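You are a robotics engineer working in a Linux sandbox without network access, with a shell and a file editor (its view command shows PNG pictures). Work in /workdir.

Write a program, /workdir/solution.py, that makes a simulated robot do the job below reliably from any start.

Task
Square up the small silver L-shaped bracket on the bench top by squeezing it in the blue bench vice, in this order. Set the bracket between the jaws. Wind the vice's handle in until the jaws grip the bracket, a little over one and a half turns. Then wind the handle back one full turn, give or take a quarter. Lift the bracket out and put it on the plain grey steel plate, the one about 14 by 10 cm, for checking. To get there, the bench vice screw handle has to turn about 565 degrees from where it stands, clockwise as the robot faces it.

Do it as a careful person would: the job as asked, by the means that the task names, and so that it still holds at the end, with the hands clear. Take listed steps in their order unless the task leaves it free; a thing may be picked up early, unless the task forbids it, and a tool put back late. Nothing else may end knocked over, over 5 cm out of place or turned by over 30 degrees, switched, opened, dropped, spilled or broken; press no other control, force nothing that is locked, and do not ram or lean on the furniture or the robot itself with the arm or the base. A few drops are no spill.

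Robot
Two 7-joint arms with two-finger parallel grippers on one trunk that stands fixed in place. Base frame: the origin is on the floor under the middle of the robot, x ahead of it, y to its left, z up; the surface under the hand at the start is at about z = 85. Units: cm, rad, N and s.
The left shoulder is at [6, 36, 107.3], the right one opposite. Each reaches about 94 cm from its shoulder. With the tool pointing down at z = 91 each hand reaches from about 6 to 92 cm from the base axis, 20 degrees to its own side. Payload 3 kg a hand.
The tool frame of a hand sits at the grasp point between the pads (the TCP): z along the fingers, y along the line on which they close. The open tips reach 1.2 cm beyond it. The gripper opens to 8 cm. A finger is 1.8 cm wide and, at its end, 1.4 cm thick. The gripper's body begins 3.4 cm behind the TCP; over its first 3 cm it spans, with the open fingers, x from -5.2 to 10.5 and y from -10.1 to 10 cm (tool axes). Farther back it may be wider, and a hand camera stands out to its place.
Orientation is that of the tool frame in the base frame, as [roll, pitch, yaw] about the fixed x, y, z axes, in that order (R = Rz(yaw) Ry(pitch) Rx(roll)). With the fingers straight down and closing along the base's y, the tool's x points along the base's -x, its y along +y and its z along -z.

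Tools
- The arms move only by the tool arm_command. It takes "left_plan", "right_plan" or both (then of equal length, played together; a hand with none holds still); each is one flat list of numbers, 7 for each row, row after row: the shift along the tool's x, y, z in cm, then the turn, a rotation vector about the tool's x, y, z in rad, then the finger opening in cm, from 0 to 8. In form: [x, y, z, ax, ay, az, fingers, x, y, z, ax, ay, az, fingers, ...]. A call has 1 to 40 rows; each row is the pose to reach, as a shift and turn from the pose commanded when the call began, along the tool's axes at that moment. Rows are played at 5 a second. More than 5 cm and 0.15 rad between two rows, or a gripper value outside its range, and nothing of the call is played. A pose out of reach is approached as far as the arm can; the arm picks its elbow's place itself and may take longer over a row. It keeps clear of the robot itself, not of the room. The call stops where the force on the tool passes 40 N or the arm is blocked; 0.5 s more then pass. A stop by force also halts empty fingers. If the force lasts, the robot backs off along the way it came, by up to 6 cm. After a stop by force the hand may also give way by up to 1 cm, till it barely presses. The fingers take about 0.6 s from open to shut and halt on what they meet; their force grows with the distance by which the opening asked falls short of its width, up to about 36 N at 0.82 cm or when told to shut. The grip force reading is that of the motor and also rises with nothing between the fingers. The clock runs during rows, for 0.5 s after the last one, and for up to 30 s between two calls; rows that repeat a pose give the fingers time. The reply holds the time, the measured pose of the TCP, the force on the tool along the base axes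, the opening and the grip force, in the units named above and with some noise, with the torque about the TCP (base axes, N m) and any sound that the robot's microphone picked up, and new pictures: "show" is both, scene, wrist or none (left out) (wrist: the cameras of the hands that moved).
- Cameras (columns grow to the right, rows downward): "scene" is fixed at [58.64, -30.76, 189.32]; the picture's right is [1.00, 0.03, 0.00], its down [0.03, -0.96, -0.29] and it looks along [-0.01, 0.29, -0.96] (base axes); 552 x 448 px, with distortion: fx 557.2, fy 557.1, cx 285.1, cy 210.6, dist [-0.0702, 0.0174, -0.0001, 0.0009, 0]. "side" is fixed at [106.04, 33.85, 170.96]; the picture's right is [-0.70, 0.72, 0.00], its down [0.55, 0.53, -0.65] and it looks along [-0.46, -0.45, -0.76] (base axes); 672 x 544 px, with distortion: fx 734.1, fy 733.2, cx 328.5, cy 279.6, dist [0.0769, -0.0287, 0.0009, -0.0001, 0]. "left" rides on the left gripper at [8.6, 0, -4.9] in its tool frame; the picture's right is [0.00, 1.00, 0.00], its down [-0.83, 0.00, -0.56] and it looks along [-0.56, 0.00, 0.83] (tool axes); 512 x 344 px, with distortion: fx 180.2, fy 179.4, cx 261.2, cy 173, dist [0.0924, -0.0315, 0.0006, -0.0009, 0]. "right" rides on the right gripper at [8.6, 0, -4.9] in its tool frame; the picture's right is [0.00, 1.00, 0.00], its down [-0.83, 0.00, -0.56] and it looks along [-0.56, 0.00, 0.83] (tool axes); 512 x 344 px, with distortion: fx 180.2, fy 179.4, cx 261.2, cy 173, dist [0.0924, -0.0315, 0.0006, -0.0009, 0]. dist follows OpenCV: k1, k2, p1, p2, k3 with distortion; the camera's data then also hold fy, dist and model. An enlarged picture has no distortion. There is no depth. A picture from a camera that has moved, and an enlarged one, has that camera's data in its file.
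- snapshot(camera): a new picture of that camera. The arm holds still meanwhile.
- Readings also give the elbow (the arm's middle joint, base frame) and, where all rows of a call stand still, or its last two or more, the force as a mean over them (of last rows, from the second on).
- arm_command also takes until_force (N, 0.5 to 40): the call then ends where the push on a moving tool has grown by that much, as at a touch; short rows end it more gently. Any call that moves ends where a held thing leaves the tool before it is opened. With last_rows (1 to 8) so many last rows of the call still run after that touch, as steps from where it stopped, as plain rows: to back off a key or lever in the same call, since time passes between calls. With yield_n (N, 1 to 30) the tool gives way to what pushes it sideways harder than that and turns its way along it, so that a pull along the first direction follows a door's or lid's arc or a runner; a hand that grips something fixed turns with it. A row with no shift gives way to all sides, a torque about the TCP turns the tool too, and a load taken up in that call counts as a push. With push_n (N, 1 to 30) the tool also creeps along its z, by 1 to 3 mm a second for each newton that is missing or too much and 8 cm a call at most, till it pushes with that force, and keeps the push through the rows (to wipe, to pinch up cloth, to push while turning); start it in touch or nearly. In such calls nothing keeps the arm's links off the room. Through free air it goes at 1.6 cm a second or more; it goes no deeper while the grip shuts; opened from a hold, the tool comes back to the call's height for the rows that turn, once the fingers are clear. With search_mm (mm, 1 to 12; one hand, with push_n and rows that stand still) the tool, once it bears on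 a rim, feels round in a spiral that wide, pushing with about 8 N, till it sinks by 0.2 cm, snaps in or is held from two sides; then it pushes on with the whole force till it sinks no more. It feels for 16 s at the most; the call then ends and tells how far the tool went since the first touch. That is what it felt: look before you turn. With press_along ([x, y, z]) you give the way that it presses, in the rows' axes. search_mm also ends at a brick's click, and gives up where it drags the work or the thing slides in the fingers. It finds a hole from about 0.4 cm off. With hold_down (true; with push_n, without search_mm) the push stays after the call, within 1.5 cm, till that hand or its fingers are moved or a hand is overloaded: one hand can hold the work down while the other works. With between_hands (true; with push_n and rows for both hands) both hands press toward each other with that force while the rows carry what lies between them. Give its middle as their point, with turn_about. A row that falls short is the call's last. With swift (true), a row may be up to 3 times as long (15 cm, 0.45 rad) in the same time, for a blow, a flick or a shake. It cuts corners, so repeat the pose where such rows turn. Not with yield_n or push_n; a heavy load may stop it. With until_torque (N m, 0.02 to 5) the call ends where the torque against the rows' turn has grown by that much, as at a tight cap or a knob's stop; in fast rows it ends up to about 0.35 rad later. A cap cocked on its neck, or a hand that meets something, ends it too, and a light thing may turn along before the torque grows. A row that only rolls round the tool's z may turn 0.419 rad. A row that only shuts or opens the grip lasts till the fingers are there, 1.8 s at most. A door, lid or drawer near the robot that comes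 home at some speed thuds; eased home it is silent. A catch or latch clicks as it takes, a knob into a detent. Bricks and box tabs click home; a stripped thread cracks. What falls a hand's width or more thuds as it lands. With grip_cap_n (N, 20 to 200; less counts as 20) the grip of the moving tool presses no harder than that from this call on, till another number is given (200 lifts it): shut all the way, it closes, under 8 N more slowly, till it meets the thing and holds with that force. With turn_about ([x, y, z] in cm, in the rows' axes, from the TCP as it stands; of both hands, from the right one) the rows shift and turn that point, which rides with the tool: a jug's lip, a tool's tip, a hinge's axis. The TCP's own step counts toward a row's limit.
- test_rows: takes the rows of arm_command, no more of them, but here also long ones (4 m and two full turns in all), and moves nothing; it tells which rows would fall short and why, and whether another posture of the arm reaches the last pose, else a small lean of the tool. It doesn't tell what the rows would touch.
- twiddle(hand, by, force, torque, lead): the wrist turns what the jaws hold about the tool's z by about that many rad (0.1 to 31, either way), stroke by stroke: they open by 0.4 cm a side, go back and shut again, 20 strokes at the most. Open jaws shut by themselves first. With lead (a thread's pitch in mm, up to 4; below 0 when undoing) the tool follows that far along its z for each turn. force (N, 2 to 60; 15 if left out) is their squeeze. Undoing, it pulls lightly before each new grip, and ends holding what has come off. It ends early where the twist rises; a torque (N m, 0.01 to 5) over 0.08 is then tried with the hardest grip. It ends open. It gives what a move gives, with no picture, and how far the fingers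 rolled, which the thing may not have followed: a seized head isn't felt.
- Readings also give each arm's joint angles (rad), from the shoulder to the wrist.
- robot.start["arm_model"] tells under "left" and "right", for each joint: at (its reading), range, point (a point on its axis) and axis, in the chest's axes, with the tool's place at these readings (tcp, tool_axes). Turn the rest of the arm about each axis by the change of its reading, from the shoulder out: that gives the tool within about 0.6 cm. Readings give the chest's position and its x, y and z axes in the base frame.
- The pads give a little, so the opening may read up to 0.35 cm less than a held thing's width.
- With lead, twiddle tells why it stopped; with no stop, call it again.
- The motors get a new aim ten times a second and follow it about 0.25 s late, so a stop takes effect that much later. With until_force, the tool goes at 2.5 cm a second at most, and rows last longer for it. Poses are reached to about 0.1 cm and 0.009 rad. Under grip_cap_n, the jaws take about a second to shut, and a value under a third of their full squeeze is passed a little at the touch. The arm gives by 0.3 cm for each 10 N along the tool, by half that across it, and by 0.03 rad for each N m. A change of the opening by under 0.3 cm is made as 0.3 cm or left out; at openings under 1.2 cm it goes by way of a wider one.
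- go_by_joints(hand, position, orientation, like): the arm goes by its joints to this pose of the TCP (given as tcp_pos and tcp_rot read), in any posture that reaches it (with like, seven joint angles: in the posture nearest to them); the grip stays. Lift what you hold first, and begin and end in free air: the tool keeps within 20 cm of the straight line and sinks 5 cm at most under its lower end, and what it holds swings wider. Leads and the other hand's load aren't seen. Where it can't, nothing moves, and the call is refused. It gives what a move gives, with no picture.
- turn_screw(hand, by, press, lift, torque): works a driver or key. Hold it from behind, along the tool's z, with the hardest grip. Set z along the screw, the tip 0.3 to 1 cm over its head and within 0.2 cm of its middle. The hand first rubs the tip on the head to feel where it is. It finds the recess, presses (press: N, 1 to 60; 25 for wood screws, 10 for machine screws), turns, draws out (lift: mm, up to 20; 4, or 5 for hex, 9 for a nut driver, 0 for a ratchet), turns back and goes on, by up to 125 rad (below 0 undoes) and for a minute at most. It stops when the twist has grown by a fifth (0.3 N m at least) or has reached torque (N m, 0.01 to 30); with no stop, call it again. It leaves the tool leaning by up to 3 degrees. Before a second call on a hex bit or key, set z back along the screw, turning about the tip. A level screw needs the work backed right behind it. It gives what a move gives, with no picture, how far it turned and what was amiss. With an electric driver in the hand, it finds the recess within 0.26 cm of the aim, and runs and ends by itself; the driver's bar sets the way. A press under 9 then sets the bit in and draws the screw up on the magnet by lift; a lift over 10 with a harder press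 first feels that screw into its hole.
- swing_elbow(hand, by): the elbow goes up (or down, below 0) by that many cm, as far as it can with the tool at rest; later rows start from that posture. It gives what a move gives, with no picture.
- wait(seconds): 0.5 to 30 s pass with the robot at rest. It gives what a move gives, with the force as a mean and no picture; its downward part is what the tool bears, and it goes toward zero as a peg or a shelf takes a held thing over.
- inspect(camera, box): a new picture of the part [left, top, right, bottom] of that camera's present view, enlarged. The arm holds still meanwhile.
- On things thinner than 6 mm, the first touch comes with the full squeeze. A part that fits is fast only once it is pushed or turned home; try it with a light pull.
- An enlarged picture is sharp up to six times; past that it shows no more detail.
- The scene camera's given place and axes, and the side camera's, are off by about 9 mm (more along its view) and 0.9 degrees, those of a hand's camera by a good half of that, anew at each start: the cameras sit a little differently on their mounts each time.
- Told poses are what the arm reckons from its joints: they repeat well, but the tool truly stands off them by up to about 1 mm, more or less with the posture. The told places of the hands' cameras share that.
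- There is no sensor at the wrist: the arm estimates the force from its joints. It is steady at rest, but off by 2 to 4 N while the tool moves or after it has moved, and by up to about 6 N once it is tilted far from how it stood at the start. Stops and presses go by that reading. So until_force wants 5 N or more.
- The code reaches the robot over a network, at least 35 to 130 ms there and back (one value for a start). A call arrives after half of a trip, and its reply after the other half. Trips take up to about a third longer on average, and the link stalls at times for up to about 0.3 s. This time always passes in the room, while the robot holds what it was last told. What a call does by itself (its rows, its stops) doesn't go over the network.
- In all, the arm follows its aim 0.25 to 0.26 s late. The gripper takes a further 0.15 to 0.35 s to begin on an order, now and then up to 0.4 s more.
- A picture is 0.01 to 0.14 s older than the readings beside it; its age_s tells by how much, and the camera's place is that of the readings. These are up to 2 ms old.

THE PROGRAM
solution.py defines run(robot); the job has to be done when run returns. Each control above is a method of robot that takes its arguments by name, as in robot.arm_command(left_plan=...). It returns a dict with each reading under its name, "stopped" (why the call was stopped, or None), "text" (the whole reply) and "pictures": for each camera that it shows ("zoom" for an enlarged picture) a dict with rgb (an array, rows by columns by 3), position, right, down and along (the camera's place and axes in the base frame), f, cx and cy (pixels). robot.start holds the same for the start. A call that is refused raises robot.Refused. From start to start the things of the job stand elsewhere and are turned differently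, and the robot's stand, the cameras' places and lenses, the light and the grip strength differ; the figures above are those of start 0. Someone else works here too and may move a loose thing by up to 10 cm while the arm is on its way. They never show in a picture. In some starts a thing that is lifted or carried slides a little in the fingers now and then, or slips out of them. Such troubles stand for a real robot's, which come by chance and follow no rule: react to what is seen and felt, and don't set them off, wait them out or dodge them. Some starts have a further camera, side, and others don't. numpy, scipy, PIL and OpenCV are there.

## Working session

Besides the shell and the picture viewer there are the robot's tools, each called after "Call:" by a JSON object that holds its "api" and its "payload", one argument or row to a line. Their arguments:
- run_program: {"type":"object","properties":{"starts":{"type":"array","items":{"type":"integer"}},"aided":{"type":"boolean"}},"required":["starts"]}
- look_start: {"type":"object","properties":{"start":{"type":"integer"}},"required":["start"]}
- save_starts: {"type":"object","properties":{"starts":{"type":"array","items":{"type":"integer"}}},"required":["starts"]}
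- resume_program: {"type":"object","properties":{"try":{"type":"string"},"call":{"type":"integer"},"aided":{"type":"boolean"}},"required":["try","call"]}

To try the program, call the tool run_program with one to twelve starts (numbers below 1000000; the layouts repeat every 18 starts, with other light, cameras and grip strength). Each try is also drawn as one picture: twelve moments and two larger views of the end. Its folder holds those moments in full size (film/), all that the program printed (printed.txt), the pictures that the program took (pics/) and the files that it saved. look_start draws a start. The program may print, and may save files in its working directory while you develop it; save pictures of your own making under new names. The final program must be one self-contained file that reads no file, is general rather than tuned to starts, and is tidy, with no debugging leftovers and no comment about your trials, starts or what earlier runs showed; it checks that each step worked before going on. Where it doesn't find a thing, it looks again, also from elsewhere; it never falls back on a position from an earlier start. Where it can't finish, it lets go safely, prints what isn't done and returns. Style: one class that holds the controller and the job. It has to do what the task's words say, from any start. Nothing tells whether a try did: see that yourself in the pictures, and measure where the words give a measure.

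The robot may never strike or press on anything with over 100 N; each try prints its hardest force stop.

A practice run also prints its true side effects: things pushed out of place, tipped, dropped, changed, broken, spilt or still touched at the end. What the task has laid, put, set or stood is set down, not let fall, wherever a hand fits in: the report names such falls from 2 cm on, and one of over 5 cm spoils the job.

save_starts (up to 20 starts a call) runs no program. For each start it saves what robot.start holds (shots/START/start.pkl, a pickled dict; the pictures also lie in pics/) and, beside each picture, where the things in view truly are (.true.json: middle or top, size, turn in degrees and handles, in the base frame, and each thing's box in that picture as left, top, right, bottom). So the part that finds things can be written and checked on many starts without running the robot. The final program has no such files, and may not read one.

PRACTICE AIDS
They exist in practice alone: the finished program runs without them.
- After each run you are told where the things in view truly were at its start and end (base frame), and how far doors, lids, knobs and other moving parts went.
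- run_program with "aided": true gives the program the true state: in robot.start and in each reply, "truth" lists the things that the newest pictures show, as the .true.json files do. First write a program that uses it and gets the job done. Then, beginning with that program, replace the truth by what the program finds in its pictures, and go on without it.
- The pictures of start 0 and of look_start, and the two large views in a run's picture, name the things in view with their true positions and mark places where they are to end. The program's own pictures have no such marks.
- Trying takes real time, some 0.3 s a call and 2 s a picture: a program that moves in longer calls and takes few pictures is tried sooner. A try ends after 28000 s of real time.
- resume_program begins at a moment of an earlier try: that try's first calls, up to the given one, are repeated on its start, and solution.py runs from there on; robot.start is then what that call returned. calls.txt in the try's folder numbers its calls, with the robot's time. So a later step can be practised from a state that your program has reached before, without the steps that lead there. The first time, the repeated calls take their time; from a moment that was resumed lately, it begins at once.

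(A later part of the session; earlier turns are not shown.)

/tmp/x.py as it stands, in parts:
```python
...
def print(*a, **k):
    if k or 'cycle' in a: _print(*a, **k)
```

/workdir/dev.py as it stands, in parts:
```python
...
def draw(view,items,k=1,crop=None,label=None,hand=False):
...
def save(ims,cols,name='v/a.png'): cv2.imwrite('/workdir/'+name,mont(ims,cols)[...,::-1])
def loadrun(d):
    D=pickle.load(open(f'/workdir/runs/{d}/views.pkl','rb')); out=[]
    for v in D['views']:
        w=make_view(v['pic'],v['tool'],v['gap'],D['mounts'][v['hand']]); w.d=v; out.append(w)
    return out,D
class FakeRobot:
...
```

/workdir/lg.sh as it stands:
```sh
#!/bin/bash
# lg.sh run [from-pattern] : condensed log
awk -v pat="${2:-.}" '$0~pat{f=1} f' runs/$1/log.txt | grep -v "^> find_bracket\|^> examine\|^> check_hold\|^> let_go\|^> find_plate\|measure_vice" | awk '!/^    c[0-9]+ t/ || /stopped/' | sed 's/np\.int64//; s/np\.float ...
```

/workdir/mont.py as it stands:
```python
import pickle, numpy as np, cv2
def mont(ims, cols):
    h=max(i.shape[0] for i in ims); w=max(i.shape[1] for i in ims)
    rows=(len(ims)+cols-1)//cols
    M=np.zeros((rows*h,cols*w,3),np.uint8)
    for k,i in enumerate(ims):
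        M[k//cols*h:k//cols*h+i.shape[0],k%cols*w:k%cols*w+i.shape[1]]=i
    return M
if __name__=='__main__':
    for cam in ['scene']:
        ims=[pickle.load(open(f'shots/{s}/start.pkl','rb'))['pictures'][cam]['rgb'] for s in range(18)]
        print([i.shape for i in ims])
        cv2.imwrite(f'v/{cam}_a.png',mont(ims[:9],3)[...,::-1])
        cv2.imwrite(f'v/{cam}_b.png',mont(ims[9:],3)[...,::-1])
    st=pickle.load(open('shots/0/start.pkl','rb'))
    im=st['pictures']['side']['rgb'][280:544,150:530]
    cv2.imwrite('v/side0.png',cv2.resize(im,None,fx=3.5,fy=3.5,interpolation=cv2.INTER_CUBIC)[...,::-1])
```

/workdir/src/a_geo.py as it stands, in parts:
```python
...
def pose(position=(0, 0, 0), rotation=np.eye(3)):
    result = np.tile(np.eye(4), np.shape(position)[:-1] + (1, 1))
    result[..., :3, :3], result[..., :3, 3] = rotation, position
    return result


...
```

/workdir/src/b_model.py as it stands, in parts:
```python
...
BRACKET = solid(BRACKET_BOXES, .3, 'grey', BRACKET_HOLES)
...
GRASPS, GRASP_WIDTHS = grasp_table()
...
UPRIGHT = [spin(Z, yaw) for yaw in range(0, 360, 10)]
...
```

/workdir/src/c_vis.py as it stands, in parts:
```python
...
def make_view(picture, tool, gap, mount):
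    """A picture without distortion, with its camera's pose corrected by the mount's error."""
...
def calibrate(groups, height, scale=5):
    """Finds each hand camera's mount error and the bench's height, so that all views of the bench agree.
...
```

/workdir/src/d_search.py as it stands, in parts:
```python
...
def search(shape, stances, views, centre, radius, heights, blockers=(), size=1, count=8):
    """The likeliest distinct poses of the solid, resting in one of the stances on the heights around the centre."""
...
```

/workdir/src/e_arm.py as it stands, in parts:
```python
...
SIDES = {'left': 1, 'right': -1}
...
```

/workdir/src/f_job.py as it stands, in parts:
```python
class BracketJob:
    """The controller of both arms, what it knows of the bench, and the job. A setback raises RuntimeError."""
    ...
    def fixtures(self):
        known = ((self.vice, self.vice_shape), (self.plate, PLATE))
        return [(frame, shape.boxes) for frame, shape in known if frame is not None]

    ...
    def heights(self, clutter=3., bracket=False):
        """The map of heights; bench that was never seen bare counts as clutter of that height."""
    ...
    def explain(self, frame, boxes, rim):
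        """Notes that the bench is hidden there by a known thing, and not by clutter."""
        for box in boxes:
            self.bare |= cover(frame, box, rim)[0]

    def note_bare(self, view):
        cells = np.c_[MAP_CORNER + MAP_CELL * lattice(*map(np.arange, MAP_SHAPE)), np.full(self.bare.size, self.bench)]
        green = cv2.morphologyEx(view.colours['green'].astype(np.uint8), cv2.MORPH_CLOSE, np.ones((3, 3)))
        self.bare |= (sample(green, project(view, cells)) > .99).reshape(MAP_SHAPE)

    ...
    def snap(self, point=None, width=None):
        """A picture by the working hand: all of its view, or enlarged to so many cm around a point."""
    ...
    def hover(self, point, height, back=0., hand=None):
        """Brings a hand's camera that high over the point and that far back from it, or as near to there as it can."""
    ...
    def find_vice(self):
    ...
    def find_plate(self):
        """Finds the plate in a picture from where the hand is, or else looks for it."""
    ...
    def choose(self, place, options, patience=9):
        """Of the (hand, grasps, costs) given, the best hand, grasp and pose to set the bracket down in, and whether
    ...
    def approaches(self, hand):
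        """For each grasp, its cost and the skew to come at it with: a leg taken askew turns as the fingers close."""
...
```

View /workdir/runs/019_start100/film.png

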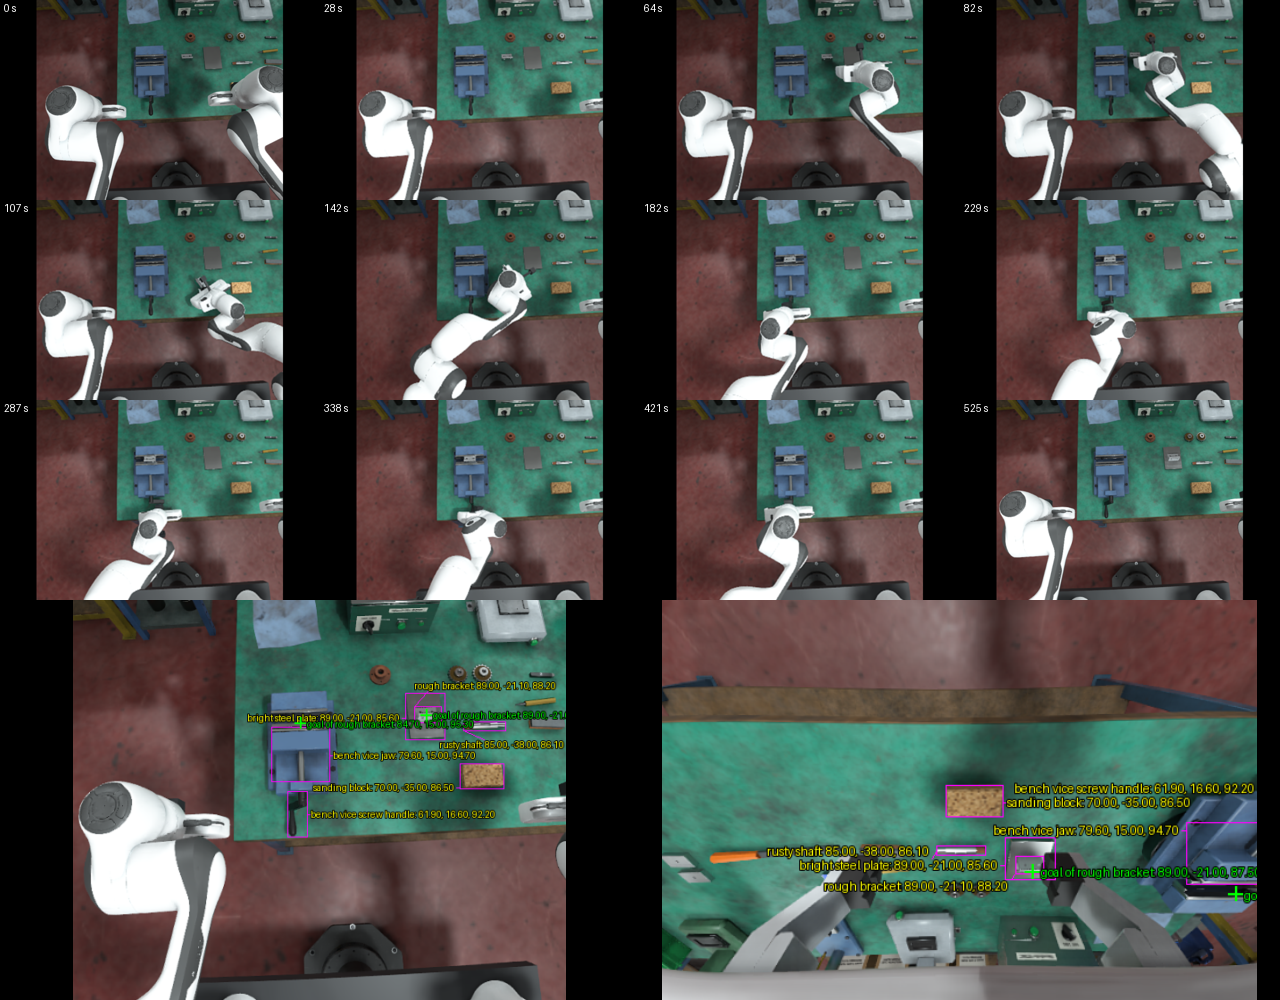

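Call:
{"api": "run_program", "payload": {
  "starts": [102,103,104,105,106,107,108,109,110,111,112,113]
}}

```text
start 102: the program ran to its end; ended at 478 s after 287 calls; force stops 0; side effects: none; picture: runs/020_start102/film.png
truly, at the start (base frame, cm): rough bracket middle [85.0, -11.0, 87.0], turned 90.0 degrees; bench vice top [79.7, 10.0, 95.3], turned -90.0 degrees; bench vice screw handle middle [56.9, 10.0, 97.3], turned to -0.0 degrees (shut 0.0, open 360.0); bright steel plate middle [84.0, -26.0, 85.6], turned -180.0 degrees; bench vice jaw middle [74.4, 10.0, 94.7], slid to -0.0 (shut 1.1, open -5.0); sanding block middle [65.0, -40.0, 86.5], turned 90.0 degrees
truly, at the end (base frame, cm): rough bracket middle [84.0, -26.0, 88.2], turned 90.0 degrees; bench vice top [79.7, 10.0, 95.3], turned -90.0 degrees; bench vice screw handle middle [56.9, 11.6, 92.1], turned to 213.4 degrees (shut 0.0, open 360.0); bright steel plate middle [84.0, -26.0, 85.6], turned -180.0 degrees; sanding block middle [65.0, -40.0, 86.5], turned 90.0 degrees; rusty shaft middle [80.0, -43.0, 86.1], turned 90.0 degrees; bench vice jaw middle [74.6, 10.0, 94.7], slid to 0.24 (shut 1.1, open -5.0)
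truly, parts that move: bench vice screw handle turns from 0 (shut) to 360 (open) degrees: -0 at the start, -0.6 to 575.1 on the way, 213.4 at the end; bench vice jaw slides from 11 (shut) to -50 (open) mm: -0 at the start, -0 to 6.4 on the way, 2.4 at the end; ultrasonic bath timer dial turns from 0 (shut) to 60 (open) degrees: 0 at the start, 0 to 0 on the way, 0 at the end; ultrasonic bath start button slides from 0 (shut) to 4 (open) mm: -0 at the start, -0 to -0 on the way, -0 at the end; ultrasonic bath lid turns from 0 (shut) to 105 (open) degrees: -0 at the start, -0 to -0 on the way, -0 at the end
The bracket was squeezed in the vice and lies on the plate.

start 103: the simulator could not run this start; take another

start 104: the simulator could not run this start; take another

start 105: the program ran to its end; ended at 519 s after 312 calls; force stops 0; side effects: none; picture: runs/020_start105/film.png
truly, at the start (base frame, cm): rough bracket middle [85.0, -11.0, 87.0], turned 90.0 degrees; bench vice top [79.7, 10.0, 95.3], turned -90.0 degrees; bench vice screw handle middle [56.9, 10.0, 97.3], turned to -0.0 degrees (shut 0.0, open 360.0); bright steel plate middle [84.0, -26.0, 85.6], turned 180.0 degrees; bench vice jaw middle [74.4, 10.0, 94.7], slid to -0.0 (shut 1.1, open -5.0); sanding block middle [65.0, -40.0, 86.5], turned 90.0 degrees
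truly, at the end (base frame, cm): rough bracket middle [84.0, -26.0, 88.2], turned 90.0 degrees; bench vice top [79.7, 10.0, 95.3], turned -90.0 degrees; bench vice screw handle middle [56.9, 11.6, 92.2], turned to 215.5 degrees (shut 0.0, open 360.0); bright steel plate middle [84.0, -26.0, 85.6], turned -180.0 degrees; sanding block middle [65.0, -40.0, 86.5], turned 90.0 degrees; bench vice jaw middle [74.6, 10.0, 94.7], slid to 0.24 (shut 1.1, open -5.0); rusty shaft middle [80.0, -43.0, 86.1], turned 90.0 degrees
truly, parts that move: bench vice screw handle turns from 0 (shut) to 360 (open) degrees: -0 at the start, -1 to 576.4 on the way, 215.5 at the end; bench vice jaw slides from 11 (shut) to -50 (open) mm: -0 at the start, -0 to 6.4 on the way, 2.4 at the end; ultrasonic bath timer dial turns from 0 (shut) to 60 (open) degrees: 0 at the start, 0 to 0 on the way, 0 at the end; ultrasonic bath start button slides from 0 (shut) to 4 (open) mm: -0 at the start, -0 to -0 on the way, -0 at the end; ultrasonic bath lid turns from 0 (shut) to 105 (open) degrees: -0 at the start, -0 to -0 on the way, -0 at the end
On the way to the plate: it slipped out of the fingers; trying again.
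The bracket was squeezed in the vice and lies on the plate.

start 106: the program ran to its end; ended at 574 s after 336 calls; force stops 0; side effects: none; picture: runs/020_start106/film.png
truly, at the start (base frame, cm): rough bracket middle [85.0, -11.0, 87.0], turned 90.0 degrees; bench vice top [79.7, 10.0, 95.3], turned -90.0 degrees; bench vice screw handle middle [56.9, 10.0, 97.3], turned to -0.0 degrees (shut 0.0, open 360.0); bright steel plate middle [84.0, -26.0, 85.6], turned 180.0 degrees; bench vice jaw middle [74.4, 10.0, 94.7], slid to -0.0 (shut 1.1, open -5.0); sanding block middle [65.0, -40.0, 86.5], turned 90.0 degrees; rusty shaft middle [80.0, -43.0, 86.1], turned 90.0 degrees
truly, at the end (base frame, cm): rough bracket middle [84.1, -26.0, 88.2], turned 90.0 degrees; bench vice top [79.7, 10.0, 95.3], turned -90.0 degrees; bench vice screw handle middle [56.9, 11.7, 92.2], turned to 217.0 degrees (shut 0.0, open 360.0); bright steel plate middle [84.0, -26.0, 85.6], turned -180.0 degrees; sanding block middle [65.0, -40.0, 86.5], turned 90.0 degrees; bench vice jaw middle [74.6, 10.0, 94.7], slid to 0.24 (shut 1.1, open -5.0); rusty shaft middle [80.0, -43.0, 86.1], turned 90.0 degrees
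truly, parts that move: bench vice screw handle turns from 0 (shut) to 360 (open) degrees: -0 at the start, -1.5 to 576.3 on the way, 217 at the end; bench vice jaw slides from 11 (shut) to -50 (open) mm: -0 at the start, -0 to 6.4 on the way, 2.4 at the end; ultrasonic bath timer dial turns from 0 (shut) to 60 (open) degrees: 0 at the start, 0 to 0 on the way, 0 at the end; ultrasonic bath start button slides from 0 (shut) to 4 (open) mm: -0 at the start, -0 to -0 on the way, -0 at the end; ultrasonic bath lid turns from 0 (shut) to 105 (open) degrees: -0 at the start, -0 to -0 on the way, -0 at the end
On the way to the vice: it slipped out of the fingers; trying again.
The bracket was squeezed in the vice and lies on the plate.

start 107: the program ran to its end; ended at 684 s after 431 calls; force stops 0; side effects: none; picture: runs/020_start107/film.png
truly, at the start (base frame, cm): rough bracket middle [90.0, -6.0, 87.0], turned 90.0 degrees; bench vice top [84.7, 15.0, 95.3], turned -90.0 degrees; bench vice screw handle middle [61.9, 15.0, 97.3], turned to -0.0 degrees (shut 0.0, open 360.0); bright steel plate middle [89.0, -21.0, 85.6], turned 180.0 degrees; bench vice jaw middle [79.4, 15.0, 94.7], slid to -0.0 (shut 1.1, open -5.0)
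truly, at the end (base frame, cm): rough bracket middle [89.1, -21.2, 88.2], turned 91.0 degrees; bench vice top [84.7, 15.0, 95.3], turned -90.0 degrees; bench vice screw handle middle [61.9, 16.7, 92.2], turned to 216.4 degrees (shut 0.0, open 360.0); bright steel plate middle [89.0, -21.2, 85.6], turned -179.0 degrees; sanding block middle [70.0, -35.0, 86.5], turned 90.0 degrees; bench vice jaw middle [79.6, 15.0, 94.7], slid to 0.24 (shut 1.1, open -5.0); rusty shaft middle [85.0, -38.0, 86.1], turned 90.0 degrees
truly, parts that move: bench vice screw handle turns from 0 (shut) to 360 (open) degrees: -0 at the start, -0 to 576.1 on the way, 216.4 at the end; bench vice jaw slides from 11 (shut) to -50 (open) mm: -0 at the start, -0 to 6.4 on the way, 2.4 at the end; ultrasonic bath timer dial turns from 0 (shut) to 60 (open) degrees: 0 at the start, 0 to 0 on the way, 0 at the end; ultrasonic bath start button slides from 0 (shut) to 4 (open) mm: -0 at the start, -0 to -0 on the way, -0 at the end; ultrasonic bath lid turns from 0 (shut) to 105 (open) degrees: -0 at the start, -0 to -0 on the way, -0 at the end
On the way to the vice: it slipped out of the fingers; trying again.
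On the way to the plate: it slipped out of the fingers; trying again.
The bracket was squeezed in the vice and lies on the plate.

start 108: the simulator could not run this start; take another

start 109: the program ran to its end; ended at 487 s after 287 calls; force stops 0; side effects: none; picture: runs/020_start109/film.png
truly, at the start (base frame, cm): rough bracket middle [85.0, -11.0, 87.0], turned 90.0 degrees; bench vice top [79.7, 10.0, 95.3], turned -90.0 degrees; bench vice screw handle middle [56.9, 10.0, 97.3], turned to -0.0 degrees (shut 0.0, open 360.0); bright steel plate middle [84.0, -26.0, 85.6], turned -180.0 degrees; sanding block middle [65.0, -40.0, 86.5], turned 90.0 degrees; rusty shaft middle [80.0, -43.0, 86.1], turned 90.0 degrees; bench vice jaw middle [74.4, 10.0, 94.7], slid to -0.0 (shut 1.1, open -5.0)
truly, at the end (base frame, cm): rough bracket middle [84.0, -26.0, 88.2], turned 90.0 degrees; bench vice top [79.7, 10.0, 95.3], turned -90.0 degrees; bench vice screw handle middle [56.9, 11.7, 92.2], turned to 215.2 degrees (shut 0.0, open 360.0); bright steel plate middle [84.0, -26.0, 85.6], turned -180.0 degrees; sanding block middle [65.0, -40.0, 86.5], turned 90.0 degrees; bench vice jaw middle [74.6, 10.0, 94.7], slid to 0.24 (shut 1.1, open -5.0); rusty shaft middle [80.0, -43.0, 86.1], turned 90.0 degrees
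truly, parts that move: bench vice screw handle turns from 0 (shut) to 360 (open) degrees: -0 at the start, -0.3 to 575.3 on the way, 215.2 at the end; bench vice jaw slides from 11 (shut) to -50 (open) mm: -0 at the start, -0 to 6.4 on the way, 2.4 at the end; ultrasonic bath timer dial turns from 0 (shut) to 60 (open) degrees: 0 at the start, 0 to 0 on the way, 0 at the end; ultrasonic bath start button slides from 0 (shut) to 4 (open) mm: -0 at the start, -0 to -0 on the way, -0 at the end; ultrasonic bath lid turns from 0 (shut) to 105 (open) degrees: -0 at the start, -0 to -0 on the way, -0 at the end; dot marker mark button slides from 0 (shut) to 4 (open) mm: -0 at the start, -0 to -0 on the way, -0 at the end
The bracket was squeezed in the vice and lies on the plate.

start 110: the simulator could not run this start; take another

start 111: the simulator could not run this start; take another

start 112: the program ran to its end; ended at 489 s after 292 calls; force stops 0; side effects: none; picture: runs/020_start112/film.png
truly, at the start (base frame, cm): rough bracket middle [85.0, -11.0, 87.0], turned 90.0 degrees; bench vice top [79.7, 10.0, 95.3], turned -90.0 degrees; bench vice screw handle middle [56.9, 10.0, 97.3], turned to -0.0 degrees (shut 0.0, open 360.0); bright steel plate middle [84.0, -26.0, 85.6], turned -180.0 degrees; bench vice jaw middle [74.4, 10.0, 94.7], slid to -0.0 (shut 1.1, open -5.0); sanding block middle [65.0, -40.0, 86.5], turned 90.0 degrees
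truly, at the end (base frame, cm): rough bracket middle [84.0, -25.8, 88.2], turned 90.0 degrees; bench vice top [79.7, 10.0, 95.3], turned -90.0 degrees; bench vice screw handle middle [56.9, 11.7, 92.2], turned to 217.1 degrees (shut 0.0, open 360.0); bright steel plate middle [84.0, -26.0, 85.6], turned -180.0 degrees; sanding block middle [65.0, -40.0, 86.5], turned 90.0 degrees; bench vice jaw middle [74.6, 10.0, 94.7], slid to 0.24 (shut 1.1, open -5.0); rusty shaft middle [80.0, -43.0, 86.1], turned 90.0 degrees
truly, parts that move: bench vice screw handle turns from 0 (shut) to 360 (open) degrees: -0 at the start, -1.5 to 576.4 on the way, 217.1 at the end; bench vice jaw slides from 11 (shut) to -50 (open) mm: -0 at the start, -0 to 6.4 on the way, 2.4 at the end; ultrasonic bath timer dial turns from 0 (shut) to 60 (open) degrees: 0 at the start, 0 to 0 on the way, 0 at the end; ultrasonic bath start button slides from 0 (shut) to 4 (open) mm: -0 at the start, -0 to -0 on the way, -0 at the end; ultrasonic bath lid turns from 0 (shut) to 105 (open) degrees: -0 at the start, -0 to -0 on the way, -0 at the end
The bracket was squeezed in the vice and lies on the plate.

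start 113: the simulator could not run this start; take another
```

```bash
cd /workdir; ls runs | tail -16; for s in 103 104 108 110 111 113; do ls -la runs/020_start$s 2>&1 | head; done; free -m; df -h . | tail -1; du -sh runs; du -sh runs/020_start102
```

```text
018_start3
018_start4
019_start100
019_start101
020_start102
020_start103
020_start104
020_start105
020_start106
020_start107
020_start108
020_start109
020_start110
020_start111
020_start112
020_start113
total 84
drwxr-xr-x  4 agent agent  4096 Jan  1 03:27 .
drwxr-xr-x 58 agent agent  4096 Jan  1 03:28 ..
drwxr-xr-x  2 agent agent  4096 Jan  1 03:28 .link
-rw-r--r--  1 agent agent  1452 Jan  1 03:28 log.txt
drwxr-xr-x  2 agent agent  4096 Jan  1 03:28 pics
-rw-r--r--  1 agent agent     0 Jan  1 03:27 printed.txt
-rw-r--r--  1 agent agent 64354 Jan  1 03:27 solution.py
total 84
drwxr-xr-x  4 agent agent  4096 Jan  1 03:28 .
drwxr-xr-x 58 agent agent  4096 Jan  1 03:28 ..
drwxr-xr-x  2 agent agent  4096 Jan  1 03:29 .link
-rw-r--r--  1 agent agent  1448 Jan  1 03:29 log.txt
drwxr-xr-x  2 agent agent  4096 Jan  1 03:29 pics
-rw-r--r--  1 agent agent     0 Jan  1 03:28 printed.txt
-rw-r--r--  1 agent agent 64354 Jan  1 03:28 solution.py
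total 84
drwxr-xr-x  4 agent agent  4096 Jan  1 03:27 .
drwxr-xr-x 58 agent agent  4096 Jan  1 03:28 ..
drwxr-xr-x  2 agent agent  4096 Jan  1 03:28 .link
-rw-r--r--  1 agent agent  1456 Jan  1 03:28 log.txt
drwxr-xr-x  2 agent agent  4096 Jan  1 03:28 pics
-rw-r--r--  1 agent agent     0 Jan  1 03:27 printed.txt
-rw-r--r--  1 agent agent 64354 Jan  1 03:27 solution.py
total 84
drwxr-xr-x  4 agent agent  4096 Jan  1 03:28 .
drwxr-xr-x 58 agent agent  4096 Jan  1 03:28 ..
drwxr-xr-x  2 agent agent  4096 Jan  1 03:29 .link
-rw-r--r--  1 agent agent  1440 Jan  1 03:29 log.txt
drwxr-xr-x  2 agent agent  4096 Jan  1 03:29 pics
-rw-r--r--  1 agent agent     0 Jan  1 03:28 printed.txt
-rw-r--r--  1 agent agent 64354 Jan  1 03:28 solution.py
total 84
drwxr-xr-x  4 agent agent  4096 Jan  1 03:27 .
drwxr-xr-x 58 agent agent  4096 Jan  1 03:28 ..
drwxr-xr-x  2 agent agent  4096 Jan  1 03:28 .link
-rw-r--r--  1 agent agent  1974 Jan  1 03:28 log.txt
drwxr-xr-x  2 agent agent  4096 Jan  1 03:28 pics
-rw-r--r--  1 agent agent     0 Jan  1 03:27 printed.txt
-rw-r--r--  1 agent agent 64354 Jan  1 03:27 solution.py
total 84
drwxr-xr-x  4 agent agent  4096 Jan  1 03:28 .
drwxr-xr-x 58 agent agent  4096 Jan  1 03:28 ..
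drwxr-xr-x  2 agent agent  4096 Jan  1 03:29 .link
-rw-r--r--  1 agent agent  1441 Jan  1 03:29 log.txt
drwxr-xr-x  2 agent agent  4096 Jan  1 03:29 pics
-rw-r--r--  1 agent agent     0 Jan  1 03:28 printed.txt
-rw-r--r--  1 agent agent 64354 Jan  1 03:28 solution.py
               total        used        free      shared  buff/cache   available
Mem:            3984         336        3522          13         347        3648
Swap:              0           0           0
/dev/vda        252G  3.1G   79G   4% /
1.6G	runs
32M	runs/020_start102
```

```bash
cd /workdir && ./lg.sh 020_start107 "bring vice" | grep -v "polish br 1 \[[0-9]*\] 0.[0-2]" | head -150
```

```text
> bring vice
 polish br 1 [13] 0.48 [89.98 -6.1 86.96] [ 0.9 -1. 0. ]
 polish br 1 [13] 0.49 [89.99 -6.06 86.91] [ 0.2 -1.3 -0. ]
 polish br 1 [13] 0.46 [89.96 -6.12 86.97] [-0.5 -0.3 1. ]
 polish br 1 [15, 14] 0.63 [89.96 -6.06 86.98] [-0.1 -0.1 -0.1]
< examine (True, '[89.96 -6.06 86.98] [ 0. 0. -0.1]', '') cpu0
> pick vice
< choose ('right', (39), '[82. -6. 86.97] [0. 0. 0.]', False) cpu0
 polish br 1 [16] 0.67 [89.95 -6.05 86.89] [0. 0. 0.]
 polish br 1 [17] 0.70 [89.96 -6.04 86.91] [0. 0. 0.1]
 polish br 1 [18] 0.68 [90. -6.12 86.91] [ 0.1 -0. 0.4]
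< pick ('[0.69 0.05 1.6 ] [-179.8 -37.5 -0.3]', 6.0) cpu1
> put vice
< choose ('right', (0), '[82. -6. 86.97] [0. 0. 0.]', False) cpu0
 polish br 1 [19] 0.66 [81.99 -5.97 89.39] [-0. 0.3 0.4]
 polish br 1 [19] 0.66 [81.97 -5.96 89.36] [ 0.2 -0. 0.3]
< check_hold [0.69 0.05 1.6 ] [-179.8 -37.5 -0.3] cpu0
< choose ('right', (0), '[82. -6. 86.97] [0. 0. 0.]', False) cpu0
 c60 t94 r n15g [80.49, -5.92, 87.77] F [-1.4, -0.9, 0.9] gap 6.0 stopped in row 14 (right hand): touch
 polish br 1 [21, 20] 0.61 [82.01 -6. 86.95] [ 0.1 0. -0.2]
< examine (True, '[82.01 -6. 86.95] [ 0. 0. -0.2]', '') cpu1
< arrived False cpu0
> pick vice
< choose ('left', (41), '[84.64 14.75 97.15] [ 0. 0. -0.3]', True) cpu0
 polish br 1 [22] 0.67 [82. -5.98 86.87] [ 0. 0. -0.3]
 polish br 1 [23] 0.67 [82.04 -5.97 86.84] [ 0. 0. -0.4]
 polish br 1 [24] 0.65 [82.05 -6. 86.86] [ 0.1 -0.3 -0.2]
< pick ('[0.89 0.03 1.56] [-180. -30. -0.]', 6.0) cpu1
> put vice
< choose ('left', (0), '[84.64 14.75 97.15] [ 0. 0. -0.3]', True) cpu0
 c84 t134 l n20 [81.3, -0.07, 97.89] F [1.3, -0.8, -3.1] gap 0.0 stopped in row 7 (left hand): the held thing left the tool
< X put it slipped out of the fingers
 polish br 1 [26, 25] 0.02 [81.18 -0.82 86.88] [ 2.1 -6. 2.1]
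 polish br 9 [26, 25] 0.61 [78.63 -2.72 86.87] [-1.2 -0.5 37.5]
 polish br 1 [28, 27] 0.72 [78.65 -2.73 86.87] [-0.8 -0.6 37.3]
< examine (True, '[78.65 -2.73 86.87] [ 0. 0. 37.3]', '') cpu1
< examine (True, '[78.65 -2.73 86.87] [ 0. 0. 37.3]', '') cpu4
> pick vice
< choose ('left', (41), '[84.64 14.75 97.15] [ 0. 0. -0.3]', True) cpu0
 polish br 1 [29] 0.71 [78.63 -2.77 86.86] [ 0. 0. 37.4]
 polish br 1 [30] 0.72 [78.65 -2.76 86.87] [ 0. 0. 37.4]
 polish br 1 [31] 0.71 [78.67 -2.82 86.82] [-0.1 0.1 37.1]
< pick ('[0.83 0.02 1.54] [179.8 -30. 0.4]', 6.0) cpu1
> put vice
< choose ('left', (0), '[84.64 14.75 97.15] [ 0. 0. -0.3]', True) cpu0
 polish br 1 [32] 0.64 [84.7 14.77 99.58] [-0.1 0.2 -0.1]
 polish br 1 [32] 0.63 [84.63 14.76 99.5 ] [-0.4 0.6 -0.2]
< check_hold [0.83 0.02 1.54] [179.8 -30. 0.4] cpu0
< choose ('left', (0), '[84.63 14.81 97.2 ] [ 0. 0. -0.1]', True) cpu0
 c113 t178 l n15g [83.18, 14.78, 98.07] F [-0.3, -1.4, -2.1] gap 6.0 stopped in row 14 (left hand): touch
 polish br 1 [34, 33] 0.68 [84.73 14.78 97.28] [-0.2 0.2 0.3]
< examine (True, '[84.73 14.78 97.28] [0. 0. 0.3]', '') cpu1
< arrived True cpu0
> wind 625
< measure_crank ((0.0), (0.0), 0.0) cpu0
 c225 t360 l n18g [57.39, 18.12, 90.18] F [0.8, -1.7, -3.1] gap 2.16 stopped in row 12 (left hand): touch
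 c231 t369 l n18g [57.47, 18.21, 90.07] F [1.8, -3.4, -0.4] gap 2.11 stopped in row 5 (left hand): touch
< wind (True, (576.5405427140638)) cpu1
> wind 216.5405427140638
< wind (False, (215.83971604632325)) cpu1
> leave_knob
< measure_crank ((2.0), (0.0), (215.83971604632325)) cpu0
> bring plate
 polish br 1 [38, 37] 0.66 [85.02 14.77 97.27] [-0.2 0.8 0.1]
< examine (True, '[85.02 14.77 97.27] [0. 0. 0.1]', '') cpu1
> pick plate
< choose ('left', (43), '[79. -6. 86.97] [0. 0. 0.]', False) cpu0
 polish br 1 [39] 0.56 [85.05 14.75 97.24] [ 0. 0. -0.]
 polish br 1 [40] 0.60 [84.99 14.78 97.24] [ 0. 0. -0.2]
 polish br 1 [41] 0.59 [84.99 14.77 97.24] [-0.2 -0.3 -0.3]
< pick ('[0.95 0. 1.32] [180. -22.5 0.1]', 6.0) cpu2
> put plate
< choose ('left', (0), '[79. -6. 86.97] [0. 0. 0.]', False) cpu0
 polish br 1 [42] 0.60 [78.97 -6. 89.35] [-0. 1.4 0.1]
 polish br 1 [42] 0.59 [78.91 -5.99 89.37] [-0.4 -0.1 -0.4]
< check_hold [0.95 0. 1.32] [180. -22.5 0.1] cpu1
< choose ('left', (0), '[79. -6. 86.97] [0. 0. 0.]', False) cpu0
 c319 t520 l n14g [77.69, -6.01, 87.81] F [0.4, -1.1, -3.2] gap 6.0 stopped in row 13 (left hand): touch
 polish br 1 [44, 43] 0.63 [79.11 -6.03 86.94] [-0.1 0.1 0.1]
< examine (True, '[79.11 -6.03 86.94] [0. 0. 0.1]', '') cpu1
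 polish pl 1 [45] 0.75 [ 89.05 -20.96 84.97] [ 0. 0. -0.]
< arrived False cpu0
> pick plate
< choose ('right', (43), '[ 89.05 -20.96 88.17] [ 0. 0. -0.]', True) cpu0
 polish br 1 [46] 0.64 [79.02 -6.02 86.83] [0. 0. 0.3]
 polish br 1 [47] 0.60 [79.01 -6.06 86.81] [0. 0. 0.7]
 polish br 1 [48] 0.62 [79.04 -6.1 86.85] [-0.2 0.2 0.9]
< pick ('[1.07 0.04 1.4 ] [-179.8 -22.5 -0.5]', 6.0) cpu1
> put plate
< choose ('right', (0), '[ 89.05 -20.96 88.17] [ 0. 0. -0.]', True) cpu0
 polish br 1 [49] 0.64 [ 89.07 -21.09 88.7 ] [ 3.8 7.2 -1.8]
< check_hold [0.46 0.1 3.16] [-176.5 -29.8 1.4] cpu1
 polish pl 1 [50] 0.59 [ 89. -21.16 84.97] [0. 0. 0.2]
< choose ('right', (0), '[ 89. -21.16 88.17] [0. 0. 0.2]', True) cpu0
 polish br 1 [51] 0.54 [ 88.96 -21.03 90.32] [-4. -7.3 2. ]
 polish br 1 [51] 0.51 [ 89.06 -21.1 90.56] [ 0.3 0.1 -0.1]
< check_hold [0.46 0.1 3.16] [-176.5 -29.8 1.4] cpu1
 polish pl 1 [52] 0.60 [ 89. -21.21 84.97] [0. 0. 0.8]
< choose ('right', (0), '[ 89. -21.21 88.17] [0. 0. 0.8]', True) cpu0
 c353 t577 r n15g [87.08, -21.0, 91.27] F [0.1, -0.9, 1.7] gap 5.94 stopped in row 11 (right hand): touch
 c355 t579 r n7g [87.07, -20.94, 91.24] F [0.4, -0.5, 2.0] gap 5.94 stopped in row 4 (right hand): touch
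 polish br 1 [53] 0.55 [ 88.91 -21.16 90.36] [-4.5 -6.5 2.6]
 polish br 1 [53] 0.52 [ 89. -21.25 90.54] [-0.3 0.4 0.5]
< check_hold [0.46 0.1 3.16] [-176.5 -29.8 1.4] cpu1
 polish pl 1 [54] 0.59 [ 88.99 -21.19 84.97] [0. 0. 1.1]
< choose ('right', (0), '[ 88.99 -21.19 88.17] [0. 0. 1.1]', True) cpu0
 c364 t590 r n14g [86.78, -21.02, 91.23] F [0.2, -0.8, 2.1] gap 5.94 stopped in row 10 (right hand): touch
 c366 t592 r n7g [86.69, -20.98, 91.26] F [0.3, -0.9, 1.7] gap 5.96 stopped in row 4 (right hand): touch
 polish br 1 [55] 0.55 [ 88.66 -21.13 90.35] [-4.5 -6.9 3.2]
 polish br 1 [55] 0.53 [ 88.75 -21.21 90.57] [-0.3 0.1 1.1]
< check_hold [0.46 0.1 3.16] [-176.5 -29.8 1.4] cpu0
 polish pl 1 [56] 0.64 [ 88.99 -21.2 84.97] [0. 0. 0.7]
< choose ('right', (0), '[ 88.99 -21.2 88.17] [0. 0. 0.7]', True) cpu0
 c375 t603 r n15g [87.32, -21.01, 91.24] F [0.6, 0.0, 1.2] gap 5.96 stopped in row 11 (right hand): touch
 c377 t605 r n7g [87.29, -21.02, 91.24] F [0.1, -0.8, 0.8] gap 5.94 stopped in row 4 (right hand): touch
 polish br 1 [57] 0.55 [ 89.14 -21.15 90.37] [-4.1 -6.8 2.5]
 polish br 1 [57] 0.53 [ 89.21 -21.22 90.57] [-0.3 -0.1 0.6]
< check_hold [0.46 0.1 3.16] [-176.5 -29.8 1.4] cpu1
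 polish pl 1 [58] 0.57 [ 89.04 -21.23 84.97] [0. 0. 1.6]
< choose ('right', (0), '[ 89.04 -21.23 88.17] [0. 0. 1.6]', True) cpu0
 c386 t616 r n15g [86.66, -20.99, 91.24] F [0.1, -0.2, 1.7] gap 5.96 stopped in row 11 (right hand): touch
 c388 t618 r n7g [86.63, -21.01, 91.23] F [-0.1, -0.4, 1.7] gap 5.96 stopped in row 4 (right hand): touch
 c392 t623 r n7 [86.63, -21.09, 93.14] F [-0.4, 0.2, 0.8] gap 2.97 stopped in row 6 (right hand): the held thing left the tool
< X put it slipped out of the fingers
 polish br 1 [60, 59] 0.63 [ 89.26 -21.45 88.16] [-0.1 0.4 17.8]
< examine (True, '[ 89.26 -21.45 88.16] [ 0. 0. 17.8]', '') cpu1
> pick plate
< choose ('right', (43), '[ 89.04 -21.23 88.17] [0. 0. 1.6]', True) cpu0
 polish br 1 [61] 0.59 [ 89.28 -21.48 88.08] [ 0. 0. 17.9]
 polish br 1 [62] 0.62 [ 89.3 -21.51 88.12] [ 0. 0. 17.9]
 polish br 1 [63] 0.62 [ 89.3 -21.55 88.08] [ 0. -0.1 18.2]
< pick ('[1.05 0.07 1.38] [-179.9 -22.5 -0.2]', 6.0) cpu1
> put plate
< choose ('right', (0), '[ 89.04 -21.23 88.17] [0. 0. 1.6]', True) cpu0
 polish br 1 [64] 0.58 [ 89.1 -21.16 90.6 ] [0.1 2.1 1.6]
 polish br 1 [64] 0.58 [ 89.05 -21.18 90.53] [-0.4 0.5 1.6]
< check_hold [1.05 0.07 1.38] [-179.9 -22.5 -0.2] cpu1
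 polish pl 1 [65] 0.71 [ 88.98 -21.23 84.97] [0. 0. 0.9]
< choose ('right', (0), '[ 88.98 -21.23 88.17] [0. 0. 0.9]', True) cpu0
 c416 t659 r n15g [87.52, -21.2, 88.96] F [0.4, -0.2, 1.1] gap 6.0 stopped in row 14 (right hand): touch
 polish br 1 [67, 66] 0.59 [ 89.05 -21.24 88.08] [0.2 0. 0.8]
< examine (True, '[ 89.05 -21.24 88.08] [0. 0. 0.8]', '') cpu1
 polish pl 1 [68] 0.63 [ 89. -21.21 84.97] [0. 0. 0.7]
< arrived True cpu0
```

```bash
cd /workdir && for s in 103 104 108 110 111 113; do echo == $s; tail -3 runs/020_start$s/log.txt | cut -c1-150; done; dmesg 2>/dev/null | tail -5; cat dev.py; grep -n "polish br 1 \[4[89]\]" -A8 runs/020_start107/log.txt | cut -c1-190 | head -40
```

```text
== 103
    c29 t36 r n13 [66.03, -13.97, 109.96] F [0.5, 1.0, -0.2] gap 7.99 [ 0.4  0.2  0.   1.7 -0.4  1.2 -1.6] 
    c32 t40 r n12 [69.95, -14.0, 110.05] F [1.1, 0.7, 0.9] gap 7.99 [ 0.2  0.4  0.1  1.5 -0.   1.3 -2.8] 
    c35 t42 r n7 [72.0, -14.01, 110.01] F [0.6, 1.8, 0.8] gap 7.99 [ 0.3  0.2  0.   1.9 -0.4  0.5 -2.5] 
== 104
    c29 t36 r n13 [65.99, -13.99, 110.06] F [-0.5, -0.7, 0.9] gap 8.0 [ 0.2  0.2  0.3  1.7 -0.5  1.2 -1.5] 
    c32 t40 r n13 [70.04, -14.03, 109.92] F [-0.6, 0.1, -0.2] gap 8.0 [-0.1  0.4  0.5  1.5 -0.2  1.3 -2.7] 
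    c35 t42 r n7 [71.98, -14.0, 110.08] F [-0.6, -1.0, 0.5] gap 8.0 [-0.   0.2  0.4  1.9 -0.6  0.5 -2.4] 
== 108
    c29 t34 r n13 [65.97, -13.99, 110.02] F [-0.8, -0.7, 0.5] gap 8.01 [ 0.2  0.2  0.2  1.7 -0.4  1.2 -1.6] 
    c32 t38 r n12 [70.03, -13.99, 109.98] F [0.0, -1.1, 0.5] gap 8.01 [ 0.   0.4  0.4  1.5 -0.2  1.3 -2.7] 
    c35 t40 r n7 [71.91, -14.0, 110.03] F [0.2, -0.7, 0.8] gap 8.01 [ 0.1  0.2  0.3  1.9 -0.5  0.5 -2.4] 
== 110
    c29 t36 r n13 [65.87, -13.97, 109.97] F [0.2, 0.5, 1.0] gap 8.0 [ 0.3  0.2  0.1  1.7 -0.4  1.1 -1.6] 
    c32 t39 r n12 [70.04, -13.96, 110.02] F [-1.4, 0.8, -0.1] gap 8.0 [ 0.2  0.4  0.2  1.4 -0.1  1.3 -2.8] 
    c35 t41 r n7 [71.97, -14.09, 110.03] F [0.6, -0.4, -1.0] gap 8.0 [ 0.3  0.2  0.1  1.9 -0.5  0.5 -2.5] 
== 111
> bring vice
> find_bracket
    c39 t58 r n8 [74.93, -15.37, 108.48] F [0.1, -0.3, 0.2] gap 8.0 [ 0.   0.3  0.3  1.8 -0.4  0.6 -2.6] 
== 113
    c29 t34 r n13 [66.06, -13.92, 110.0] F [0.1, -0.1, -0.3] gap 8.0 [ 0.2  0.2  0.3  1.7 -0.5  1.2 -1.5] 
    c32 t38 r n13 [69.99, -14.07, 110.0] F [-1.0, 0.8, 0.1] gap 8.0 [-0.   0.4  0.4  1.5 -0.2  1.3 -2.7] 
    c35 t40 r n7 [72.0, -13.95, 109.95] F [0.1, -0.5, -0.1] gap 8.0 [ 0.   0.2  0.3  1.9 -0.6  0.5 -2.4] 
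import pickle,numpy as np,cv2,glob,sys,types,os
from mont import mont
src=''.join(open(f).read() for f in sorted(glob.glob('/workdir/src/*.py')))
exec(compile(src,'main','exec'))
np.set_printoptions(precision=2,suppress=True,linewidth=160)
def V(p,mount=np.eye(4)): return make_view(p,pose(*p['tool']),p['gap'],mount)
def start_view(st,h): 
    return make_view(st['pictures'][h],pose(st[h+'_tcp_pos'],Rotation.from_euler('xyz',st[h+'_tcp_rot']).as_matrix()),st[h+'_finger_gap'],np.eye(4))
def load6(s):
    d=pickle.load(open(f'/workdir/runs/006_start{s}/saved.pkl','rb')); st=pickle.load(open(f'/workdir/shots/{s}/start.pkl','rb'))
    f=f'/workdir/runs/006_start{s}/cal.pkl'
    if not os.path.exists(f):
        L=[V(d['lc%d'%i]) for i in range(5)]+[start_view(st,'left')]; R=[V(d['rc%d'%i]) for i in range(5)]+[start_view(st,'right')]
        pickle.dump(calibrate([L,R],85.),open(f,'wb'))
    m,z,n=pickle.load(open(f,'rb'))
    W={}
    for k,p in d.items():
        W[k]=V(p,m[0] if k[:2] in('lc','lv') else m[1]); W[k].truth={t['name']:t for t in p.get('truth',[])}
    for i,h in enumerate(('left','right')):
        W[h]=start_view(st,h); W[h].eye=W[h].told@m[i]
    return W,z,n
def draw(view,items,k=1,crop=None,label=None,hand=False):
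    im=cv2.resize(view.rgb,None,fx=k,fy=k,interpolation=cv2.INTER_CUBIC)
    bl=[(f,s.boxes) for s,f in items]
    for (shape,frame),col in zip(items,[(255,0,0),(255,255,0),(255,0,255),(0,255,255)]*3):
        P=apply(frame,shape.edges); ok=in_sight(view,P,bl)
        for u in project(view,P[ok]): cv2.circle(im,tuple((((u+.5)*k-.5)*16).round().astype(int)),12,col,-1,cv2.LINE_AA,4)
    if hand:
        P=apply(view.hand[0],solid(view.hand[1],.15).edges)
        for u in project(view,P): 
            if abs(u).max()<2000: cv2.circle(im,tuple((((u+.5)*k-.5)*16).round().astype(int)),8,(255,128,0),-1,cv2.LINE_AA,4)
    if crop is not None:
        c,w=crop; u=(project(view,np.array(c))*k).astype(int); im=cv2.getRectSubPix(im,(w,w),(float(u[0]),float(u[1])))
    if label: cv2.putText(im,label,(4,14),0,.45,(255,255,0),1)
    return im
def save(ims,cols,name='v/a.png'): cv2.imwrite('/workdir/'+name,mont(ims,cols)[...,::-1])
def loadrun(d):
    D=pickle.load(open(f'/workdir/runs/{d}/views.pkl','rb')); out=[]
    for v in D['views']:
        w=make_view(v['pic'],v['tool'],v['gap'],D['mounts'][v['hand']]); w.d=v; out.append(w)
    return out,D
class FakeRobot:
    Refused=KeyError
    def __init__(s,n): s.start=pickle.load(open(f'/workdir/shots/{n}/start.pkl','rb'))
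def fakejob(run,n):
    D=pickle.load(open(f'/workdir/runs/{run}/views.pkl','rb')); j=BracketJob(FakeRobot(n))
    j.mounts,j.bench,j.bare=D['mounts'],D['bench'],D['bare'].copy(); j.vice=D['views'][-1]['vice']; j.plate=[v['plate'] for v in D['views'] if v['plate'] is not None][-1]; return j
298:    polish br 1 [48] 0.62 [79.04 -6.1  86.85] [-0.2  0.2  0.9]
299-< pick ('[1.07 0.04 1.4 ] [-179.8  -22.5   -0.5]', 6.0) cpu1
300-> put plate
301-< choose ('right', np.int64(0), '[ 89.05 -20.96  88.17] [ 0.  0. -0.]', True) cpu0
302-    c344 t566 r n17 [87.43, -20.96, 91.44] F [-0.3, -0.1, 1.0] gap 5.94 [ 0.1  0.9  0.1  1.2 -0.3  0.6 -2.8] 
303-> check_hold
304:    polish br 1 [49] 0.64 [ 89.07 -21.09  88.7 ] [ 3.8  7.2 -1.8]
305:    polish br 1 [49] 0.12 [ 89.12 -20.98  90.48] [-0.3  0.2 -0.1]
306-< check_hold [0.46 0.1  3.16] [-176.5  -29.8    1.4] cpu1
307-> find_plate
308-    polish pl 1 [50] 0.59 [ 89.   -21.16  84.97] [0.  0.  0.2]
309-< choose ('right', np.int64(0), '[ 89.   -21.16  88.17] [0.  0.  0.2]', True) cpu0
310-    c348 t570 r n8 [87.1, -20.86, 93.06] F [0.4, -0.7, 0.8] gap 5.94 [ 0.2  0.8  0.   1.4 -0.4  0.5 -2.7] 
311-> check_hold
312-    polish br 1 [51] 0.54 [ 88.96 -21.03  90.32] [-4.  -7.3  2. ]
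313-    polish br 1 [51] 0.51 [ 89.06 -21.1   90.56] [ 0.3  0.1 -0.1]
```

```bash
cd /workdir && cat > t26.py <<'E'
from dev import *
W,D=loadrun('020_start107')
ims=[]
for n in (48,49,51,53):
    v=W[n]
    ims.append(draw(v,[],1,label=str(n)))
    for k,s,f in v.d.get('fits',[])[:2]:
        ims.append(draw(v,[(BRACKET,f)],1,label='%d %.2f'%(n,s)))
    while len(ims)%3: ims.append(ims[-1]*0)
save(ims,3)
E
python3 t26.py
cat > t27.py <<'E'
from dev import *
import resource,tracemalloc
def rss(): return resource.getrusage(resource.RUSAGE_SELF).ru_maxrss//1024
print('import',rss())
D=pickle.load(open('/workdir/runs/020_start102/views.pkl','rb')); print('load',rss())
j=BracketJob(FakeRobot(0))
j.surveyed={'left':[],'right':[]}
for v in D['views'][:12]: j.surveyed[v['hand']].append(make_view(v['pic'],v['tool'],v['gap'],np.eye(4)))
print('views',rss())
tracemalloc.start()
def P(n): print(n,rss(),[x>>20 for x in tracemalloc.get_traced_memory()]); tracemalloc.reset_peak()
m,l,a=calibrate(list(j.surveyed.values()),85.); P('cal')
j.mounts=dict(zip(SIDES,m)); j.bench=l
for vs in j.surveyed.values():
    for v in vs: j.note_bare(v)
P('bare')
j.find_vice(); P('vice')
v=D['views'][12]; j.snap=lambda: make_view(v['pic'],v['tool'],v['gap'],j.mounts[v['hand']])
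j.find_plate(); P('plate')
v=D['views'][13]; w=j.snap()
g=search(BRACKET, UPRIGHT, [w], w.eye[:3, 3], 24, j.heights(0), j.fixtures()); P('search')
j.bracket=pose((85,-11,87)); j.explain(j.bracket,BRACKET.boxes,1.2)
ways={h:j.approaches(h) for h in SIDES}; P('appr')
j.choose('vice',[(h,GRASPS,c) for h,(c,_) in ways.items()],7); P('choose')
j.choose('vice',[(h,GRASPS,c) for h,(c,_) in ways.items()],-1); P('choose all')
j.hand='right'; j.travel=lambda t:None; j.use=lambda h:None; j.hover(j.bracket[:3,3],19); P('hover')
E
python3 t27.py
```

```text
import 96
load 109
views 169
cal 230 [0, 51]
bare 230 [0, 23]
vice 438 [217, 248]
plate 487 [217, 297]
search 487 [258, 288]
appr 487 [258, 268]
choose 487 [258, 262]
choose all 731 [258, 533]
hover 731 [258, 265]
```

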